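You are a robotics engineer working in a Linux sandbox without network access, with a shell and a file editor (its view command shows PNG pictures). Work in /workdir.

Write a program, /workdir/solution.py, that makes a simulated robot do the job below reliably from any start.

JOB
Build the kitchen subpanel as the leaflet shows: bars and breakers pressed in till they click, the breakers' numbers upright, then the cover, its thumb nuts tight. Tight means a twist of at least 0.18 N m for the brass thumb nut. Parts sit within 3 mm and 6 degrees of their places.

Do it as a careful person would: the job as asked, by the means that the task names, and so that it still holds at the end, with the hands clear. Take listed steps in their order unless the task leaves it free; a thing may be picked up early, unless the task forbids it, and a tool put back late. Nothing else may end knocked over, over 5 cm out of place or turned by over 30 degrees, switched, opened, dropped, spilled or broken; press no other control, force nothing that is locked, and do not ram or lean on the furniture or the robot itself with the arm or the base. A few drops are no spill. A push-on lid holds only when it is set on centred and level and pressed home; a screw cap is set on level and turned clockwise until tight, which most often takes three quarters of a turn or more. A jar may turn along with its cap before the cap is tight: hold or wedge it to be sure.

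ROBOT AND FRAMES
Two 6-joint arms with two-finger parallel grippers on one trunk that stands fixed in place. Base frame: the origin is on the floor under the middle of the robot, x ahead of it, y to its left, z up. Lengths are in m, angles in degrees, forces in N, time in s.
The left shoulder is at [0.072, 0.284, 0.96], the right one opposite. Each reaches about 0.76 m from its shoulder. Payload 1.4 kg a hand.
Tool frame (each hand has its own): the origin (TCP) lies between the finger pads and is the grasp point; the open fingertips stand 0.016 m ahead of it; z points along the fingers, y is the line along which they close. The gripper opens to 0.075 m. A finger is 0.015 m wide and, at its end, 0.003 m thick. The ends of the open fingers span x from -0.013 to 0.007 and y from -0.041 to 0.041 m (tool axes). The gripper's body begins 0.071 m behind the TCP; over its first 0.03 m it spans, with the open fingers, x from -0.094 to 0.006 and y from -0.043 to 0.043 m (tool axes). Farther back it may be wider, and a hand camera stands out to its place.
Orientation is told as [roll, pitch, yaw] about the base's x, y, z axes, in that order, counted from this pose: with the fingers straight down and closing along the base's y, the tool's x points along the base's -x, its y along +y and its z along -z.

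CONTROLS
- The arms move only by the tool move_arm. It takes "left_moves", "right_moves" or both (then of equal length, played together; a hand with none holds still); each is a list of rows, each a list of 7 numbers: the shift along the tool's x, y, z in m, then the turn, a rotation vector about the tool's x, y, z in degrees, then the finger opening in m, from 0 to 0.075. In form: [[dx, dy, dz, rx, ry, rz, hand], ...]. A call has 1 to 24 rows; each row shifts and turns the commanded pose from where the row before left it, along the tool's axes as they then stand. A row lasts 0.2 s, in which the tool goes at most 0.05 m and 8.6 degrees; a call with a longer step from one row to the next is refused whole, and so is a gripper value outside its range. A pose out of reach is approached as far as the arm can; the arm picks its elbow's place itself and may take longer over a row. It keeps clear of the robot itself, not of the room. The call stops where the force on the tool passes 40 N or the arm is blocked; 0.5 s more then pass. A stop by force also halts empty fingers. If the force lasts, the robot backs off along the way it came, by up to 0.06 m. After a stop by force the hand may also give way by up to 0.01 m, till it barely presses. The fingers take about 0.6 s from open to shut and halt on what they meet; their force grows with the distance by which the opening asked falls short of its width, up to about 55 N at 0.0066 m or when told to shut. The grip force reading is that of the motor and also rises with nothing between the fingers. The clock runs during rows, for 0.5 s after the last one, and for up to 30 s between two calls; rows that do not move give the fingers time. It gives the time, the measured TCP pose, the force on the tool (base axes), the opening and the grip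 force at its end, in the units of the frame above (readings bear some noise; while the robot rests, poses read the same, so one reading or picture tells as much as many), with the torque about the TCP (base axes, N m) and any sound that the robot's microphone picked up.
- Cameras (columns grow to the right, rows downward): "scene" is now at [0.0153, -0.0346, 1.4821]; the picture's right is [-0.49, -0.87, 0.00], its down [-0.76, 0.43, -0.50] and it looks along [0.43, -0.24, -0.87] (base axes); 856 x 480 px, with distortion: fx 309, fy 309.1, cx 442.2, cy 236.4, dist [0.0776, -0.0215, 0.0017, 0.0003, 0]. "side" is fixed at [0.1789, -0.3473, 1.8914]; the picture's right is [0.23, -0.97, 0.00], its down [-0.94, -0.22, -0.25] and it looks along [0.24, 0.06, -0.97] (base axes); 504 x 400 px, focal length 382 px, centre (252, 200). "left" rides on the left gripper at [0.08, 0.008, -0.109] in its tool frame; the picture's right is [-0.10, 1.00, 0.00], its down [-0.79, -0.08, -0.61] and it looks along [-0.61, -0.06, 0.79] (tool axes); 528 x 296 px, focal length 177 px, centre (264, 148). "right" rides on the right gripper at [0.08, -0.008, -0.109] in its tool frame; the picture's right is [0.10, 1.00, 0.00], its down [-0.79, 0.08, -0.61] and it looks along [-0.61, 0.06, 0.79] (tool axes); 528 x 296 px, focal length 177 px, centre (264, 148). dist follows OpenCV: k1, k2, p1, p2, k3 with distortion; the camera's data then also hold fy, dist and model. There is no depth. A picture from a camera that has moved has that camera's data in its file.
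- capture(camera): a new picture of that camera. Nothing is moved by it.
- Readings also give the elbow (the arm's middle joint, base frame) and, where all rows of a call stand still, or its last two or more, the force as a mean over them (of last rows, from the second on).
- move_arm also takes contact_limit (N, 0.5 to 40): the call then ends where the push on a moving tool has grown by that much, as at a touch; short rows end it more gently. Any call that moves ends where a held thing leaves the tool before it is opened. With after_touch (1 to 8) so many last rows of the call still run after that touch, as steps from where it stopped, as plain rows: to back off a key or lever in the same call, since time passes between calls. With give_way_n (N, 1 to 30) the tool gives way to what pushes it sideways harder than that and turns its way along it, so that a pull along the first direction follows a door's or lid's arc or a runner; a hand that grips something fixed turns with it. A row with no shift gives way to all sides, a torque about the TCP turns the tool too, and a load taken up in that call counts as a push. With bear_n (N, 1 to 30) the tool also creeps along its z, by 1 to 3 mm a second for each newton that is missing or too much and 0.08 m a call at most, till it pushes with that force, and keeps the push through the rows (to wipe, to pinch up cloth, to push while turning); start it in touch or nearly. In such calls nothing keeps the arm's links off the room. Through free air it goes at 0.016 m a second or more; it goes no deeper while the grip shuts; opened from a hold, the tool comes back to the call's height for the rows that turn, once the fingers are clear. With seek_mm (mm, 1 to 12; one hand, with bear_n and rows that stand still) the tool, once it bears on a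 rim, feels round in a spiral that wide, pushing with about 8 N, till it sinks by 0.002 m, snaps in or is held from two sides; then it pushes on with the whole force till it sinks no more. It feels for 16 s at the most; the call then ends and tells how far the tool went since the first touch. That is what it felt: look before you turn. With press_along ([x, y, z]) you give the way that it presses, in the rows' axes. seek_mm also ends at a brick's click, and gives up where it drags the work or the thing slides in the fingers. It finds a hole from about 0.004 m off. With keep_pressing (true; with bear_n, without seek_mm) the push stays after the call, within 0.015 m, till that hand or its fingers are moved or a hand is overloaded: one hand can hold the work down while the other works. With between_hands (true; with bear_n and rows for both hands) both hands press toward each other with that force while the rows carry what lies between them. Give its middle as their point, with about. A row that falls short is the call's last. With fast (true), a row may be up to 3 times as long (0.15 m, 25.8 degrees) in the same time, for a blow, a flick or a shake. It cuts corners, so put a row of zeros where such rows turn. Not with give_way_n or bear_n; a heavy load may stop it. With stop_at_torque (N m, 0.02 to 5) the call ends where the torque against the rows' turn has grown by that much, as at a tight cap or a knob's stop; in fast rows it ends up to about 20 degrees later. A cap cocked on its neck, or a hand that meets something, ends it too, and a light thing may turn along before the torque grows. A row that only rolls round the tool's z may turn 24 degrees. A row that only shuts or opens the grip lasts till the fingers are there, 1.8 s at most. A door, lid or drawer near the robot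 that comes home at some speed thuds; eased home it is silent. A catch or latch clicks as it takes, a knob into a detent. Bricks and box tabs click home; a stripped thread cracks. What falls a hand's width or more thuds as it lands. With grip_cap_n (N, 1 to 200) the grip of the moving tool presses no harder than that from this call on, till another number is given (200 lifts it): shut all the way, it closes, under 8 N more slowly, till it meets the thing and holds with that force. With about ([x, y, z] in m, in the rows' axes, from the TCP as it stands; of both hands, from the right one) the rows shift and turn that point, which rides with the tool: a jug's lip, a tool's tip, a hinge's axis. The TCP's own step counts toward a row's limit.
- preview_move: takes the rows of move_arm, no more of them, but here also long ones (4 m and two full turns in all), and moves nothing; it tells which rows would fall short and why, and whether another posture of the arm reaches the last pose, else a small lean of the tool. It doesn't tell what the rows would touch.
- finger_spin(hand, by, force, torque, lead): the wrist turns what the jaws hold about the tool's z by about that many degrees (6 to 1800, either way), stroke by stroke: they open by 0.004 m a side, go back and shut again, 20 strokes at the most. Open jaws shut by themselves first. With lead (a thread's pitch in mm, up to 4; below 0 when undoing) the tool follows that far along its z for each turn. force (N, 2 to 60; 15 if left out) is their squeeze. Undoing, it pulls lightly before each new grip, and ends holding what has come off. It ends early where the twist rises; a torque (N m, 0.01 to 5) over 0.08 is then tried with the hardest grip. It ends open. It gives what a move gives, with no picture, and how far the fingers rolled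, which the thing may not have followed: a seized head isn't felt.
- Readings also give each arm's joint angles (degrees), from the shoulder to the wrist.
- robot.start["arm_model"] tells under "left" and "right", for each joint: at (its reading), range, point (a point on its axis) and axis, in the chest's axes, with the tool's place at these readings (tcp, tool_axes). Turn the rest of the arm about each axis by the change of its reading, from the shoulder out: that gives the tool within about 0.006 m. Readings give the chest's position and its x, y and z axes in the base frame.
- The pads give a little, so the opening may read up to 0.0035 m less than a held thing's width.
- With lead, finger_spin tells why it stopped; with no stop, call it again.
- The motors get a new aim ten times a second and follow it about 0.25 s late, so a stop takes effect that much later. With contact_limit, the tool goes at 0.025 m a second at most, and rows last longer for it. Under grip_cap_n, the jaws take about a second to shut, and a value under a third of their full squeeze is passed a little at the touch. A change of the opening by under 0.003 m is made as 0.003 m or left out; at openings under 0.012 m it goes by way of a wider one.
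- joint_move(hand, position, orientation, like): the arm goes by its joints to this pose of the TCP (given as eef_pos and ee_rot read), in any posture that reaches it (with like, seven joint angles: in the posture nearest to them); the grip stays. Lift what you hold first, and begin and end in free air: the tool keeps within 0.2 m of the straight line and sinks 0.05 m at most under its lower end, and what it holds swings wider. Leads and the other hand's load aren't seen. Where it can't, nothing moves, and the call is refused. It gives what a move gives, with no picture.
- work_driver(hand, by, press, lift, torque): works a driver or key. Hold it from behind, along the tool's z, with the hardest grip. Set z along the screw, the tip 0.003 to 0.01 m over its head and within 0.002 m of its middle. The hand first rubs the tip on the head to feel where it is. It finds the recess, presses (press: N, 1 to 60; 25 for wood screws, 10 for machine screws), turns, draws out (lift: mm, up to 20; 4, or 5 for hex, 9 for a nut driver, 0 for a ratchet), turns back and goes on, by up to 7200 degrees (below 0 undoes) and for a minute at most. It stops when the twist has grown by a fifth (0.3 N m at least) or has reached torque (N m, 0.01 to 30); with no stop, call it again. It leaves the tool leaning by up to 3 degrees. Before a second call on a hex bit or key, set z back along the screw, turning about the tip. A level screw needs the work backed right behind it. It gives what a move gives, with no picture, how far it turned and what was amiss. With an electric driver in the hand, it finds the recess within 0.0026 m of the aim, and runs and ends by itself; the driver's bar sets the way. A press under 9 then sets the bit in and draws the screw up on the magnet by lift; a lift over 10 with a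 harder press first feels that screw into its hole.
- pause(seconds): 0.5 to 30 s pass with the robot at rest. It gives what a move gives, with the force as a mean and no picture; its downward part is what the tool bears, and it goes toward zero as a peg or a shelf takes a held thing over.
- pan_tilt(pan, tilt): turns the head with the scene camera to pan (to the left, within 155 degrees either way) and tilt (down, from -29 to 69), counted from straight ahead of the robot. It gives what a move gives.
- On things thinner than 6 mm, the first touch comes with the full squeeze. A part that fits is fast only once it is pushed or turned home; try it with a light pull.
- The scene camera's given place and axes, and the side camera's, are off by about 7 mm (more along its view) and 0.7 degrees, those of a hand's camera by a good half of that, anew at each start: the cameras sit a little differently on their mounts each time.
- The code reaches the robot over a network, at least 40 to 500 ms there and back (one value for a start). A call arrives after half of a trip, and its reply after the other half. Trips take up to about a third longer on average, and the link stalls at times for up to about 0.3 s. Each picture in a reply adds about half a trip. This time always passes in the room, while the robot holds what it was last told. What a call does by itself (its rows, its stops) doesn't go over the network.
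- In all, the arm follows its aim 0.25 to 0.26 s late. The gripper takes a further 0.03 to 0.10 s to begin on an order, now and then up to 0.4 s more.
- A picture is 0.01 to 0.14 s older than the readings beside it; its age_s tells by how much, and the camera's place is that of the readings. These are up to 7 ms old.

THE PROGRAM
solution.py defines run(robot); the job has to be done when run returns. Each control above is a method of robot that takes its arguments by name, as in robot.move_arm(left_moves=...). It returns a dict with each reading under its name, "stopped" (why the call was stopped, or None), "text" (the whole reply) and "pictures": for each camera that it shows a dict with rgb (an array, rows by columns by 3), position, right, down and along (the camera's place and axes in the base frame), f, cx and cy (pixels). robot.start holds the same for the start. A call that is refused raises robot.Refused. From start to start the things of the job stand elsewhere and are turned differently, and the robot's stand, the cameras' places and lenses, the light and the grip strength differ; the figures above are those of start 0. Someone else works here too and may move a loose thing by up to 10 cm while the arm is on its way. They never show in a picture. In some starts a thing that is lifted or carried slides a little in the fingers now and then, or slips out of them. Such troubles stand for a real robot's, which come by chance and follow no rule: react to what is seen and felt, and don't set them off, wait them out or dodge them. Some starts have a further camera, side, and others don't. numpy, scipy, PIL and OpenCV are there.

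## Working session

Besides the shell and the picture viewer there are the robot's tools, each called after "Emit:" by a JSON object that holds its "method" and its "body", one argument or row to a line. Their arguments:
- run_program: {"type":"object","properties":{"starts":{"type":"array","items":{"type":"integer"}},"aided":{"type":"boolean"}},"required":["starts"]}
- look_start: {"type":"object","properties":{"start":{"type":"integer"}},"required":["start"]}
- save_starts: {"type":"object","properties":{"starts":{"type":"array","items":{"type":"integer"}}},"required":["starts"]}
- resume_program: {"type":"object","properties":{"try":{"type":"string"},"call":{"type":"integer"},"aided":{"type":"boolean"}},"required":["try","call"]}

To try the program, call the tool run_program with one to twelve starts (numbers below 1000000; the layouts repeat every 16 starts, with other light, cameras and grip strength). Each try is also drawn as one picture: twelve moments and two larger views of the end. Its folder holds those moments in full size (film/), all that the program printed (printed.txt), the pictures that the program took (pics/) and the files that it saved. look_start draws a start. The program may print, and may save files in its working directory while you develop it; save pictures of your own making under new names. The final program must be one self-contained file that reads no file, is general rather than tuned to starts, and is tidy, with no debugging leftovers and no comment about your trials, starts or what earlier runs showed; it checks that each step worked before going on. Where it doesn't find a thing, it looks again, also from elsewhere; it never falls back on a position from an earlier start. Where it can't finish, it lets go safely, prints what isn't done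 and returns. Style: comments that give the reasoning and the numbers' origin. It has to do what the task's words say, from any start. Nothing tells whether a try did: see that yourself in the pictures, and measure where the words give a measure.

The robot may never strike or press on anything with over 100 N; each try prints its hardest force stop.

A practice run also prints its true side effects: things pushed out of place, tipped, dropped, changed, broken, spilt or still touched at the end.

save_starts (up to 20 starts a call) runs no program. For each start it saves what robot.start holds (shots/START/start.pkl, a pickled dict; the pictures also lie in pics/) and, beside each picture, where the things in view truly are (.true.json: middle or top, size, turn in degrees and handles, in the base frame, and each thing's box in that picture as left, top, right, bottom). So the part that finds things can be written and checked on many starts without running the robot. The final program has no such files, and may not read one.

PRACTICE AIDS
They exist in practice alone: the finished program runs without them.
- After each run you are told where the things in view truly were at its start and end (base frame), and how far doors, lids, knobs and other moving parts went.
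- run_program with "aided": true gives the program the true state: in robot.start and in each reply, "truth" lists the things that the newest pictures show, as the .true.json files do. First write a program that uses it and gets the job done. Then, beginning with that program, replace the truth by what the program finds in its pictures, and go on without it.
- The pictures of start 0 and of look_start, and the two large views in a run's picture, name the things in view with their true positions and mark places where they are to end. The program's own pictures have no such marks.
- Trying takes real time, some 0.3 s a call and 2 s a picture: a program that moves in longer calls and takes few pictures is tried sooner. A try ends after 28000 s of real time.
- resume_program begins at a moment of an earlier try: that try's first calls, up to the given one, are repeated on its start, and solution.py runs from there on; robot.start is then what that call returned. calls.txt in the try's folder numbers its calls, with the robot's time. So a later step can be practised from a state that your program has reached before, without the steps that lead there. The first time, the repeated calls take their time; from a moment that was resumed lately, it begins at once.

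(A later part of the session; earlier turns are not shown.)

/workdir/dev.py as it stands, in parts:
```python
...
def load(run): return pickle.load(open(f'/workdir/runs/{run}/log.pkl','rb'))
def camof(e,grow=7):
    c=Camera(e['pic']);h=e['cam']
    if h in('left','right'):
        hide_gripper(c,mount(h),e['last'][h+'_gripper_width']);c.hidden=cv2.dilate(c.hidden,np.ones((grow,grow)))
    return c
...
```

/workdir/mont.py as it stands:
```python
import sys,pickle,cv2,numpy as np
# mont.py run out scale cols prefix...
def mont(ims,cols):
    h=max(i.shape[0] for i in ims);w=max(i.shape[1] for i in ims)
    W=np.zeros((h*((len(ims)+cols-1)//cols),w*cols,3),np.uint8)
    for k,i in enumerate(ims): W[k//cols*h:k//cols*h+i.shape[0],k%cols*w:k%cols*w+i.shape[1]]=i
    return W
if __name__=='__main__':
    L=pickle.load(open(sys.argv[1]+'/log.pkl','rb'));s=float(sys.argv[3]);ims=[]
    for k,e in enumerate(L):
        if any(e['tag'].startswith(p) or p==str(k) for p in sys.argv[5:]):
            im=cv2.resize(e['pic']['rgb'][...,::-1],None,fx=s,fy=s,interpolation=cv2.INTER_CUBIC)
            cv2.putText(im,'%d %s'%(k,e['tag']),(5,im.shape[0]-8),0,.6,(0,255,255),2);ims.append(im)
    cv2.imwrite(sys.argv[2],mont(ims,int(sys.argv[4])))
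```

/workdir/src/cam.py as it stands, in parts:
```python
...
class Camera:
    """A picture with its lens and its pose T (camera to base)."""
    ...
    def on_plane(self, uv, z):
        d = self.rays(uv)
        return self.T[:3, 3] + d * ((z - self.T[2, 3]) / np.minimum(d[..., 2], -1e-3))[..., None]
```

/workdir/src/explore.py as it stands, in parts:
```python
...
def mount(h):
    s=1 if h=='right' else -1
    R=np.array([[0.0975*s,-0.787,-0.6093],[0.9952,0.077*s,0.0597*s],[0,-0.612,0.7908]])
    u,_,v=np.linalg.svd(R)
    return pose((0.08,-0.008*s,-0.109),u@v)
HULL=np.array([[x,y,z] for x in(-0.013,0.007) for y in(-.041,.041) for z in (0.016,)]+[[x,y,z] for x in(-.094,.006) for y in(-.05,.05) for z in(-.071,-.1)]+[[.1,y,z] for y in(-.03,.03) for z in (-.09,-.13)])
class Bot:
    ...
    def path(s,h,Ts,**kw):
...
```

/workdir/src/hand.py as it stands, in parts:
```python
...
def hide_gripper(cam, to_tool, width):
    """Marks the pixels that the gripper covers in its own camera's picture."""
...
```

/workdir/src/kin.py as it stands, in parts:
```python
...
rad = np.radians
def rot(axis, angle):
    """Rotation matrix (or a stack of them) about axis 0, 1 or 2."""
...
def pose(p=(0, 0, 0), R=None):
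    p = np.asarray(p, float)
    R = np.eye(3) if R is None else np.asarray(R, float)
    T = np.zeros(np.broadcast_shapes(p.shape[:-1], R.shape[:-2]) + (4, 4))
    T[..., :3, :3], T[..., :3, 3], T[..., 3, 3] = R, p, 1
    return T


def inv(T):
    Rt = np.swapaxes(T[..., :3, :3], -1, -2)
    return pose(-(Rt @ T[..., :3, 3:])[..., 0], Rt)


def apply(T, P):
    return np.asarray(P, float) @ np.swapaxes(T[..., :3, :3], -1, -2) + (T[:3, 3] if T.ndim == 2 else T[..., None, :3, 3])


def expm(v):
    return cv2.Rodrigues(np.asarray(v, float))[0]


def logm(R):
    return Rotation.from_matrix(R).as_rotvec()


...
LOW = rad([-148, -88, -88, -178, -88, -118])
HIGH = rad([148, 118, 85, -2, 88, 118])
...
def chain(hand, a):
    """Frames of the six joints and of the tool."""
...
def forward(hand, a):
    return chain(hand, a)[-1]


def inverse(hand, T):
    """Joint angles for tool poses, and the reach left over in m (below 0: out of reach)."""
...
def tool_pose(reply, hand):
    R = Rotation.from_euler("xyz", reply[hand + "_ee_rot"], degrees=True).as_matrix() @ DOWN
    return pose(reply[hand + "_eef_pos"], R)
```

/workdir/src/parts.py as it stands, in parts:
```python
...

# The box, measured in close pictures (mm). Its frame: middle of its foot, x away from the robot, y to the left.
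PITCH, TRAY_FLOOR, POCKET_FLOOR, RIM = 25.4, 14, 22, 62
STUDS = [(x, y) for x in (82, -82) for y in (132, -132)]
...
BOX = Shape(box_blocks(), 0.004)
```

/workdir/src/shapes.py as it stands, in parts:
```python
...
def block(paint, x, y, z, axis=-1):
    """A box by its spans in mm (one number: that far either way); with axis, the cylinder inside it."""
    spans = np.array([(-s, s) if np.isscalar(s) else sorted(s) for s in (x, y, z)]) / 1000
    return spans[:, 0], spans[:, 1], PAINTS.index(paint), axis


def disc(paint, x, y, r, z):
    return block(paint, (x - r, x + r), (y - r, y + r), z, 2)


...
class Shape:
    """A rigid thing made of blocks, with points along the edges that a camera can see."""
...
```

View /workdir/v/a.png

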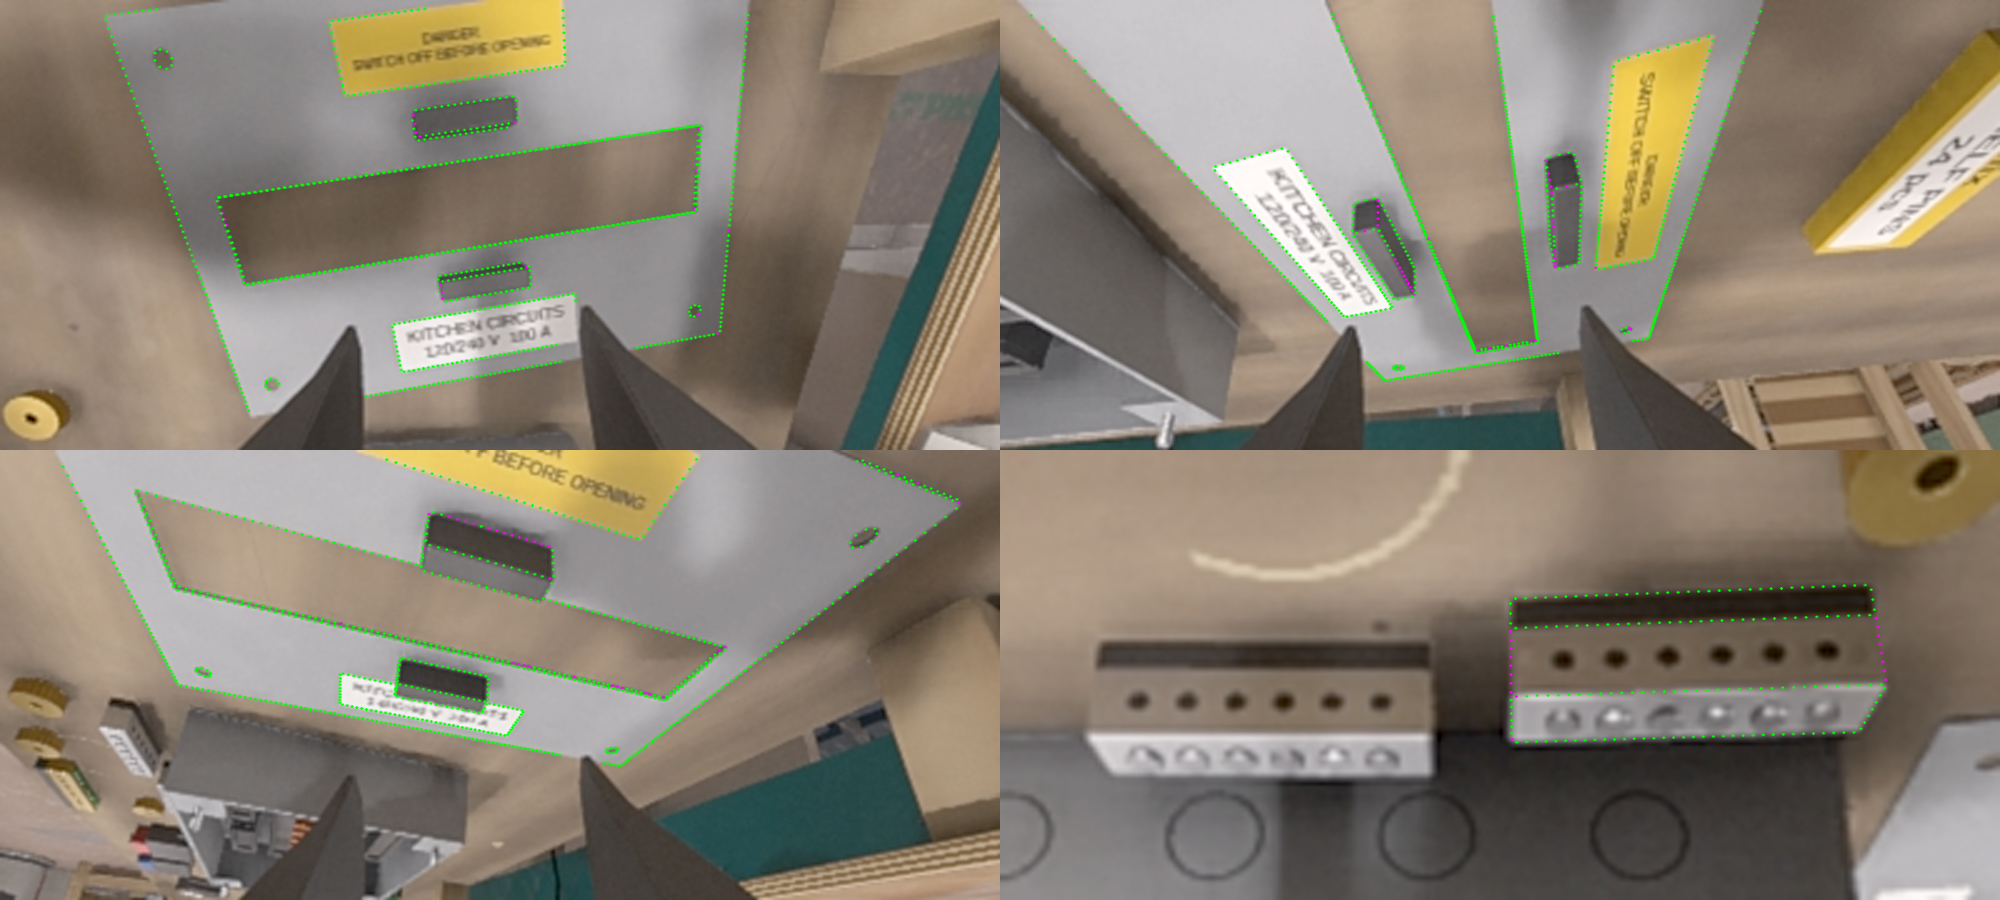

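```bash
cd /workdir && python - <<'E'
s=open('src/parts.py').read()
s+='''

def breaker_blocks(paint, poles):
    """A breaker in its own frame: middle of its foot, x from the toggle towards the number."""
    half, toggle = poles * PITCH / 2 - 0.4, 5.3 + (poles - 1) * PITCH / 2
    return [block("body", 38, half, (0, 44.3)), block(paint, 20, half, (44.3, 60.3)),
            block("black", (-12.8, -5.6), toggle, (60.3, 68.3))] + [
        disc("brass", -29, (k - (poles - 1) / 2) * PITCH, 3.5, (44.3, 44.8)) for k in range(poles)]


def bar_blocks(paint, half):
    return [block("black", 7, half, (0, 7)), block(paint, 7, half, (7, 23))]


def cover_blocks():
    blocks = [block("steel", (22.3 * s, 100 * s), 150, (0, 2)) for s in (-1, 1)]
    blocks += [block("steel", 22.3, (128.7 * s, 150 * s), (0, 2)) for s in (-1, 1)]
    blocks += [block("body", (34.5 * s, 45.5 * s), 24.5, (2, 19.5)) for s in (-1, 1)]
    blocks += [block("yellow", (58, 88), 55, (2, 2.1)), block("white", (-88, -58), 55, (2, 2.1))]
    return blocks + [disc("bench", x, y, 3.8, (2, 2.1)) for x, y in STUDS]


SHAPES = {"ground bar": Shape(bar_blocks("brass", 50), 0.002), "neutral bar": Shape(bar_blocks("tin", 35), 0.002),
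          "green breaker": Shape(breaker_blocks("green", 2), 0.002), "cover": Shape(cover_blocks(), 0.004),
          "thumb nut": Shape([disc("brass", 0, 0, 13, (0, 15)), disc("hole", 0, 0, 2.7, (15, 15.1))], 0.0015)}
SHAPES.update({paint + " breaker": Shape(breaker_blocks(paint, 1), 0.002) for paint in ("red", "blue", "white")})
'''
open('src/parts.py','w').write(s)
E
cat > src/arm.py <<'E'
from parts import *

# Friction holds each joint about this far behind its command; joint 1 also has slack between motor and link.
FRICTION = rad([0.2, 0.45, 0.35, 0.2, 0.26, 0.3])
SLACK = rad([0.15, 0, 0, 0, 0, 0])


class Arm:
    """One arm: turns its readings into true poses, and true poses into rows of move_arm."""

    def __init__(self, robot, hand):
        self.robot, self.hand, self.mount = robot, hand, mount(hand)
        # Unknown and learnt from pictures: six joint offsets and the shift of the arm's base.
        self.bias, self.doubt = np.zeros(9), np.diag(np.r_[rad([2.0] * 6), [0.015] * 3] ** 2)
        self.fix, self.lag, self.play = np.eye(4), np.zeros(6), np.zeros(6)
        self.read = inverse(hand, tool_pose(robot.start, hand))[0]
        self.take(robot.start)
        self.opening = min(self.width, 0.075)

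    def take(self, reply):
        read = inverse(self.hand, tool_pose(reply, self.hand))[0]
        self.play = np.clip(self.play + read - self.read, -SLACK, SLACK)
        self.read, self.reply, self.width = read, reply, reply[self.hand + "_gripper_width"]
        self.force = np.array(reply.get(self.hand + "_mean force", reply[self.hand + "_ft_force"]))

    def joints(self):
        return self.read - self.play + self.bias[:6]

    def place(self, joints):
        return self.fix @ pose(self.bias[6:]) @ forward(self.hand, joints)

    def tool(self):
        return self.place(self.joints())

    def solve(self, T):
        return inverse(self.hand, inv(self.fix @ pose(self.bias[6:])) @ T)

    def picture(self):
        cam = Camera(self.robot.capture(camera=self.hand)["pictures"][self.hand])
        cam.T = self.tool() @ self.mount
        hide_gripper(cam, self.mount, self.width)
        return cam

    def learn(self, eye, spread):
        """Kalman update of the bias from a camera pose that a picture of the box gave."""
        def expected(bias):
            return pose(bias[6:]) @ forward(self.hand, self.read - self.play + bias[:6]) @ self.mount

        def gap(A, B):
            return np.r_[(inv(A) @ B)[:3, 3], logm(A[:3, :3].T @ B[:3, :3])]

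        T = expected(self.bias)
        J = np.array([gap(T, expected(self.bias + 1e-5 * e)) / 1e-5 for e in np.eye(9)]).T
        # What constant offsets don't explain: about 1 mm and 0.2 degrees.
        S = J @ self.doubt @ J.T + spread + np.diag(np.r_[[0.001] * 3, rad([0.2] * 3)] ** 2)
        K = self.doubt @ J.T @ np.linalg.inv(S)
        self.bias, self.doubt = self.bias + K @ gap(T, eye), self.doubt - K @ S @ K.T

    def believe(self, eye):
        """Takes a camera pose seen in a picture as the truth for the moves close by."""
        self.fix = eye @ inv(self.tool() @ self.mount) @ self.fix

    def follow(self, joints, speed=0.2, rest=0, **options):
        """Runs through true joint angles at this speed (m/s) at most. Returns why it stopped, or None."""
        way = np.array([self.joints()] + list(joints))
        fine = np.concatenate([way[:1]] + [np.linspace(a, b, 25)[1:] for a, b in zip(way, way[1:])])
        T = forward(self.hand, fine)
        shift = np.linalg.norm(np.diff(T[:, :3, 3], axis=0), axis=1)
        turn = np.linalg.norm(logm(np.swapaxes(T[:-1, :3, :3], 1, 2) @ T[1:, :3, :3]), axis=1)
        # A row lasts 0.2 s; 7 degrees leave room under its limit of 8.6 for the friction's share.
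        rows = np.r_[0, np.cumsum(np.maximum(shift / (0.2 * speed), turn / rad(7)) + 1e-9)]
        marks = np.linspace(0, rows[-1], int(rows[-1]) + 2)
        way = np.stack([np.interp(marks, rows, column) for column in fine.T], 1)
        # Each moving joint is led by its friction and slack; one that is to stay has its command centred.
        lead, aims = np.zeros(6), [self.read + self.lag]
        for k in range(1, len(way)):
            step = way[min(k + 1, len(way) - 1)] - way[k - 1]
            lead = np.where(np.abs(step) > rad(0.06), np.sign(step), lead)
            aims.append(way[k] - self.bias[:6] + lead * FRICTION + np.where(lead == 0, self.play, lead * SLACK))
        T = forward(self.hand, np.array(aims))
        moves = [[*D[:3, 3], *np.degrees(logm(D[:3, :3])), self.opening] for D in inv(T[:-1]) @ T[1:]]
        stopped = self.send(moves + [[0] * 6 + [self.opening]] * rest, **options)
        self.lag = np.zeros(6) if stopped else np.clip(aims[-1] - self.read, -1.3 * FRICTION, 1.3 * FRICTION)
        return stopped

    def send(self, moves, **options):
        for k in range(0, len(moves), 24):
            self.take(self.robot.move_arm(**{self.hand + "_moves": np.array(moves[k:k + 24], float).tolist()}, **options))
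            if self.reply["stopped"]:
                return self.reply["stopped"]
        return None

    def line(self, *poses, speed=0.1, **options):
        """Moves the tool along straight lines through true poses."""
        steps, start = [], self.tool()
        for T in poses:
            shift, turn = T[:3, 3] - start[:3, 3], logm(start[:3, :3].T @ T[:3, :3])
            n = int(max(np.linalg.norm(shift) / 0.01, np.linalg.norm(turn) / rad(4))) + 1
            steps += [pose(start[:3, 3] + shift * k / n, start[:3, :3] @ expm(turn * k / n)) for k in range(1, n + 1)]
            start = T
        return self.follow(self.solve(np.array(steps))[0], speed, **options)

    def grip(self, opening, **options):
        self.opening = float(np.clip(opening, 0, 0.075))
        return self.send([[0] * 6 + [self.opening]], **options)
E
cat > src/tap.py <<'E'
"""Development only: records calls and pictures."""
import pickle,zlib,time
import numpy as np
class Tap:
    def __init__(s,r):
        s.r=r;s.start=r.start;s.Refused=r.Refused;s.last=r.start;s.f=open('log.pk','wb');s.tag='';s.n=0;s.t0=time.time()
    def note(s,**kw):
        pickle.dump(dict(kw,n=s.n),s.f);s.f.flush()
    def __getattr__(s,name):
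        def call(**kw):
            r=getattr(s.r,name)(**kw);s.n+=1
            if name=='capture':
                s.note(call=name,cam=kw['camera'],tag=s.tag,pic=r['pictures'][kw['camera']],truth=r.get('truth'),last=s.slim)
            else:
                s.slim={k:v for k,v in r.items() if k not in('pictures','truth')};s.last=r
                s.note(call=name,tag=s.tag,kw=kw,r=s.slim)
            return r
        return call
E
cat >> dev.py <<'E'
import glob
def runof(start,k=-1): return sorted(glob.glob(f'/workdir/runs/*_start{start}'))[k]
def tape(run):
    out=[];f=open((run if run[0]=='/' else sorted(glob.glob(f'/workdir/runs/{run}*'))[0])+'/log.pk','rb')
    while True:
        try: out.append(pickle.load(f))
        except Exception: return out
E
cat > solution.py <<'E'
import sys,os
os.environ['OPENBLAS_NUM_THREADS']='1'
sys.path.insert(0,'/workdir/src')
from arm import *
from tap import Tap
from explore import HULL
def view(arm,target,eye,zmin,xmax,a6=0,px=(264,80)):
    rng=np.random.default_rng(0)
    e0=np.array(eye,float);eye=e0+rng.normal(0,1,(20000,3))*rng.uniform(0,.1,(20000,1));d=np.array(target)-eye;d/=np.linalg.norm(d,axis=1)[:,None]
    u=rng.normal(0,1,d.shape);u-=d*(u*d).sum(1)[:,None];u/=np.linalg.norm(u,axis=1)[:,None]
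    F=np.stack([u,np.cross(d,u),d],-1)
    c=np.array([(px[0]-264)/177,(px[1]-148)/177,1]);c/=np.linalg.norm(c);x=np.array([1.,0,0]);x-=c*(c@x);x/=np.linalg.norm(x)
    T=pose(eye,F@np.c_[x,np.cross(c,x),c].T)@inv(arm.mount)
    a,m=arm.solve(T);H=apply(T,HULL)
    ok=(m>.015)&(a>LOW+.1).all(1)&(a<HIGH-.1).all(1)&(H[...,2].min(1)>zmin)&(H[...,0].max(1)<xmax)&(chain(arm.hand,a)[3][:,2,3]>zmin+.05)
    cost=np.linalg.norm(eye-e0,axis=1)+.05*np.abs(a[:,5]-rad(a6))+.01*np.abs(a[:,4])+1e3*~ok
    return a[cost.argmin()] if ok.any() else None
def run(robot):
    cv2.setNumThreads(1)
    robot=Tap(robot);A={h:Arm(robot,h) for h in('left','right')}
    park=lambda a:a.follow([rad([65 if a.hand=='left' else -65,-10,10,-5,0,0])])
    for a in A.values():
        q=a.joints();q[1:]=rad([-10,10,-5,0,0]);a.follow([q]);park(a)
    cams=[]
    for pan in(-35,25,-5):
        robot.pan_tilt(pan=pan,tilt=52);robot.tag='head';r=robot.capture(camera='scene');cams.append(Camera(r['pictures']['scene']))
        cov=[t for t in r['truth'] if 'cover' in t['name']] or cov
    c=cams[-1];T0=c.T.copy();best=None
    im=c.image;m=(im[...,0]>1.5*im[...,1])&(im[...,1]>1.35*im[...,2])&(im[...,0]>70)
    P=c.on_plane(np.argwhere(m)[:,::-1],.75);cy=cov[0]['centre'][1];P=P[(np.abs(P[:,0]-.56)<.14)&(np.abs(P[:,1]-cy+.3)<.2)]
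    for dx,dy in((0,0),(-.015,0),(0,.025),(0,-.025)):
        c.T=T0.copy();f=Fit(c,[(BOX,pose((np.median(P[:,0])+dx,np.median(P[:,1])+dy,.73)))],[0],[0],np.diag([1e-6]*6+[.012,.012,.002,1e-3,1e-3,.06]),.73)
        if best is None or f.share[0]>best.share[0]: best=f
    B=best.things[0][1];yaw=logm(B[:3,:3])[2];B=pose((*B[:2,3],.73),rot(2,yaw));bx,by=B[:2,3]
    out='box %.3f %.3f %.1f sh %.2f'%(bx,by,np.degrees(yaw),best.share[0]);robot.note(call='box',T=B)
    for h,a in A.items():
        s=1 if h=='left' else -1;sh=[]
        V=[('cal',(bx,by,.76),(bx+dx,by+s*dy,z),.87,a6*s) for dx,dy,z,a6 in((-.15,.1,1.05,0),(-.05,.15,1.,70),(-.2,0,.97,-60),(0,.05,1.02,0))]
        V+=[('scan',(x,by+y,.74),(x-.03,by+y,1.08),.97,0) for x,y in(((bx,.3),(bx-.15,.05),(bx+.1,.1)) if s>0 else((bx-.1,-.25),(bx+.1,-.28),(bx-.08,-.45),(bx+.08,-.5)))]
        for k,(tag,t,e,z,a6) in enumerate(V):
            q=view(a,t,e,z,bx+.18,a6)
            if q is None: continue
            way=[q]
            if k in(0,4):
                up=q.copy();up[1]-=.3;way=[up,q]
            a.fix=np.eye(4);st=a.follow(way)
            if st: print(st)
            robot.tag=tag;c=a.picture();Tp=c.T.copy()
            d=np.sqrt(np.diag(a.doubt))
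            f=Fit(c,[(BOX,B)],[0],[],np.diag([.015]*3+[.04]*3) if k==0 else np.diag([.006]*3+[.02]*3),.73)
            ok=f.count>200 and f.share[0]>.45
            if ok: a.learn(c.T,f.spread)
            robot.note(call='fit',T=c.T if ok else Tp,ok=ok,Tp=Tp,spread=f.spread,share=f.share[0],count=f.count,q=a.read-a.play,want=q,got=a.joints(),hand=h,bias=a.bias)
            sh.append('%.0f%s'%(np.linalg.norm(c.T[:3,3]-Tp[:3,3])*1e3,'' if ok else '?'))
        a.grip(.025);robot.tag='narrow';a.picture();a.grip(.075)
        q=a.joints();q[1]-=.3;a.follow([q]);park(a);out+=' | '+' '.join(sh)
    print(out)
E
```

```text
(no output)
```

Emit:
{"method": "run_program", "body": {
  "starts": [8,9],
  "aided": true
}}

```text
start 8: the program ran to its end; ended at 125 s after 56 calls; force stops 0; side effects: none; picture: runs/009_start8/film.png
truly, at the start (base frame, m): grey subpanel cover middle [0.586, 0.248, 0.74], turned 12.0 degrees; red breaker middle [0.75, -0.429, 0.742], turned -86.0 degrees; blue breaker middle [0.532, -0.474, 0.742], turned 1.0 degrees; white breaker middle [0.466, -0.152, 0.742], turned -167.0 degrees; wide green breaker middle [0.748, -0.295, 0.755], turned -81.0 degrees; red breaker middle [0.388, -0.239, 0.742], turned -38.0 degrees; red breaker middle [0.633, -0.399, 0.742], turned 112.0 degrees; blue breaker middle [0.423, -0.492, 0.742], turned 144.0 degrees; white breaker middle [0.52, -0.271, 0.742], turned -64.0 degrees; blue breaker middle [0.637, -0.279, 0.742], turned -59.0 degrees; short neutral bar middle [0.411, -0.053, 0.737], turned 85.0 degrees; short neutral bar middle [0.757, -0.113, 0.737], turned -71.0 degrees; long brass ground bar middle [0.413, 0.053, 0.737], turned -102.0 degrees; brass thumb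 nut middle [0.401, -0.174, 0.738], turned -22.0 degrees; brass thumb nut middle [0.38, 0.192, 0.738], turned 88.0 degrees; brass thumb nut middle [0.479, -0.022, 0.738], turned -47.0 degrees
truly, at the end (base frame, m): grey subpanel cover middle [0.586, 0.248, 0.74], turned 12.0 degrees; red breaker middle [0.75, -0.429, 0.742], turned -86.0 degrees; blue breaker middle [0.532, -0.474, 0.742], turned 1.0 degrees; white breaker middle [0.466, -0.152, 0.742], turned -167.0 degrees; wide green breaker middle [0.748, -0.295, 0.755], turned -81.0 degrees; red breaker middle [0.388, -0.239, 0.742], turned -38.0 degrees; red breaker middle [0.633, -0.399, 0.742], turned 112.0 degrees; blue breaker middle [0.423, -0.492, 0.742], turned 144.0 degrees; white breaker middle [0.52, -0.271, 0.742], turned -64.0 degrees; blue breaker middle [0.637, -0.279, 0.742], turned -59.0 degrees; short neutral bar middle [0.411, -0.053, 0.737], turned 85.0 degrees; short neutral bar middle [0.757, -0.113, 0.737], turned -71.0 degrees; long brass ground bar middle [0.413, 0.053, 0.737], turned -102.0 degrees; brass thumb nut middle [0.401, -0.174, 0.738], turned -22.0 degrees; brass thumb nut middle [0.38, 0.192, 0.738], turned 88.0 degrees; brass thumb nut middle [0.479, -0.022, 0.738], turned -47.0 degrees
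box 0.605 -0.050 0.1 sh 0.74 | 11 20 12 4 3 4 3 | 12 6 3 7 2 5 0? 0?

start 9: the program crashed; ended at 25 s after 15 calls; force stops 0; side effects: none; picture: runs/009_start9/film.png
truly, at the start (base frame, m): grey subpanel cover middle [0.558, 0.541, 0.74], turned -18.0 degrees; red breaker middle [0.625, 0.012, 0.742], turned -97.0 degrees; blue breaker middle [0.462, -0.088, 0.742], turned 91.0 degrees; white breaker middle [0.635, -0.092, 0.742], turned 14.0 degrees; wide green breaker middle [0.497, 0.003, 0.755], turned 87.0 degrees; red breaker middle [0.325, -0.185, 0.742], turned -81.0 degrees; red breaker middle [0.4, 0.03, 0.742], turned -3.0 degrees; blue breaker middle [0.274, 0.075, 0.742], turned -174.0 degrees; white breaker middle [0.309, -0.031, 0.742], turned 0.0 degrees; blue breaker middle [0.56, -0.227, 0.742], turned 117.0 degrees; short neutral bar middle [0.341, 0.391, 0.737], turned -58.0 degrees; short neutral bar middle [0.632, 0.201, 0.737], turned 105.0 degrees; long brass ground bar middle [0.365, 0.276, 0.737], turned 66.0 degrees; brass thumb nut middle [0.287, 0.468, 0.738], turned -24.0 degrees; brass thumb nut middle [0.279, 0.23, 0.738], turned 172.0 degrees; brass thumb nut middle [0.502, 0.078, 0.738], turned -81.0 degrees
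truly, at the end (base frame, m): grey subpanel cover middle [0.558, 0.541, 0.74], turned -18.0 degrees; red breaker middle [0.625, 0.012, 0.742], turned -97.0 degrees; blue breaker middle [0.462, -0.088, 0.742], turned 91.0 degrees; white breaker middle [0.635, -0.092, 0.742], turned 14.0 degrees; wide green breaker middle [0.497, 0.003, 0.755], turned 87.0 degrees; red breaker middle [0.325, -0.185, 0.742], turned -81.0 degrees; red breaker middle [0.4, 0.03, 0.742], turned -3.0 degrees; blue breaker middle [0.274, 0.075, 0.742], turned -174.0 degrees; white breaker middle [0.309, -0.031, 0.742], turned 0.0 degrees; blue breaker middle [0.56, -0.227, 0.742], turned 117.0 degrees; short neutral bar middle [0.341, 0.391, 0.737], turned -58.0 degrees; short neutral bar middle [0.632, 0.201, 0.737], turned 105.0 degrees; long brass ground bar middle [0.365, 0.276, 0.737], turned 66.0 degrees; brass thumb nut middle [0.287, 0.468, 0.738], turned -24.0 degrees; brass thumb nut middle [0.279, 0.23, 0.738], turned 172.0 degrees; brass thumb nut middle [0.502, 0.078, 0.738], turned -81.0 degrees
Traceback (most recent call last):
  File "solution.py", line 46, in run
    a.fix=np.eye(4);st=a.follow(way)
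                       ~~~~~~~~^^^^^
  File "/workdir/src/arm.py", line 82, in follow
    stopped = self.send(moves + [[0] * 6 + [self.opening]] * rest, **options)
  File "/workdir/src/arm.py", line 88, in send
    self.take(self.robot.move_arm(**{self.hand + "_moves": np.array(moves[k:k + 24], float).tolist()}, **options))
              ~~~~~~~~~~~~~~~~~~~^^^^^^^^^^^^^^^^^^^^^^^^^^^^^^^^^^^^^^^^^^^^^^^^^^^^^^^^^^^^^^^^^^^^^^^^^^^^^^^^
  File "/workdir/src/tap.py", line 11, in call
    r=getattr(s.r,name)(**kw);s.n+=1
Refused: row 1 steps farther than a row can; nothing moved
```

```bash
cd /workdir && python - <<'E'
s=open('src/arm.py').read()
old=s[s.index("        way = np.array([self.joints()] + list(joints))"):s.index("        # Each moving joint")]
s=s.replace(old,'''        way = np.array([self.joints()] + list(joints))
        fine = np.concatenate([way[:1]] + [np.linspace(a, b, 25)[1:] for a, b in zip(way, way[1:])])
        rows = np.r_[0, np.cumsum(self.rows(fine, 0.2 * speed, 7.5) + 1e-9)]
        marks = np.linspace(0, rows[-1], int(rows[-1]) + 2)
        way = np.stack([np.interp(marks, rows, column) for column in fine.T], 1)
''')
s=s.replace('''        T = forward(self.hand, np.array(aims))
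''','''        # The lead may make a row longer than move_arm takes (0.05 m, 8.6 degrees): such rows are split.
        pieces = self.rows(np.array(aims), 0.048, 8.3).astype(int) + 1
        T = forward(self.hand, np.concatenate([aims[:1]] + [np.linspace(a, b, n + 1)[1:] for a, b, n in zip(aims, aims[1:], pieces)]))
''')
s=s.replace('''    def follow(self''','''    def rows(self, joints, shift, turn):
        """How many rows of this shift (m) and turn (degrees) each step between the joint angles takes."""
        T = forward(self.hand, joints)
        D = inv(T[:-1]) @ T[1:]
        return np.maximum(np.linalg.norm(D[:, :3, 3], axis=1) / shift, np.linalg.norm(logm(D[:, :3, :3]), axis=1) / rad(turn))

    def follow(self''')
open('src/arm.py','w').write(s)
E
```

```text
(no output)
```

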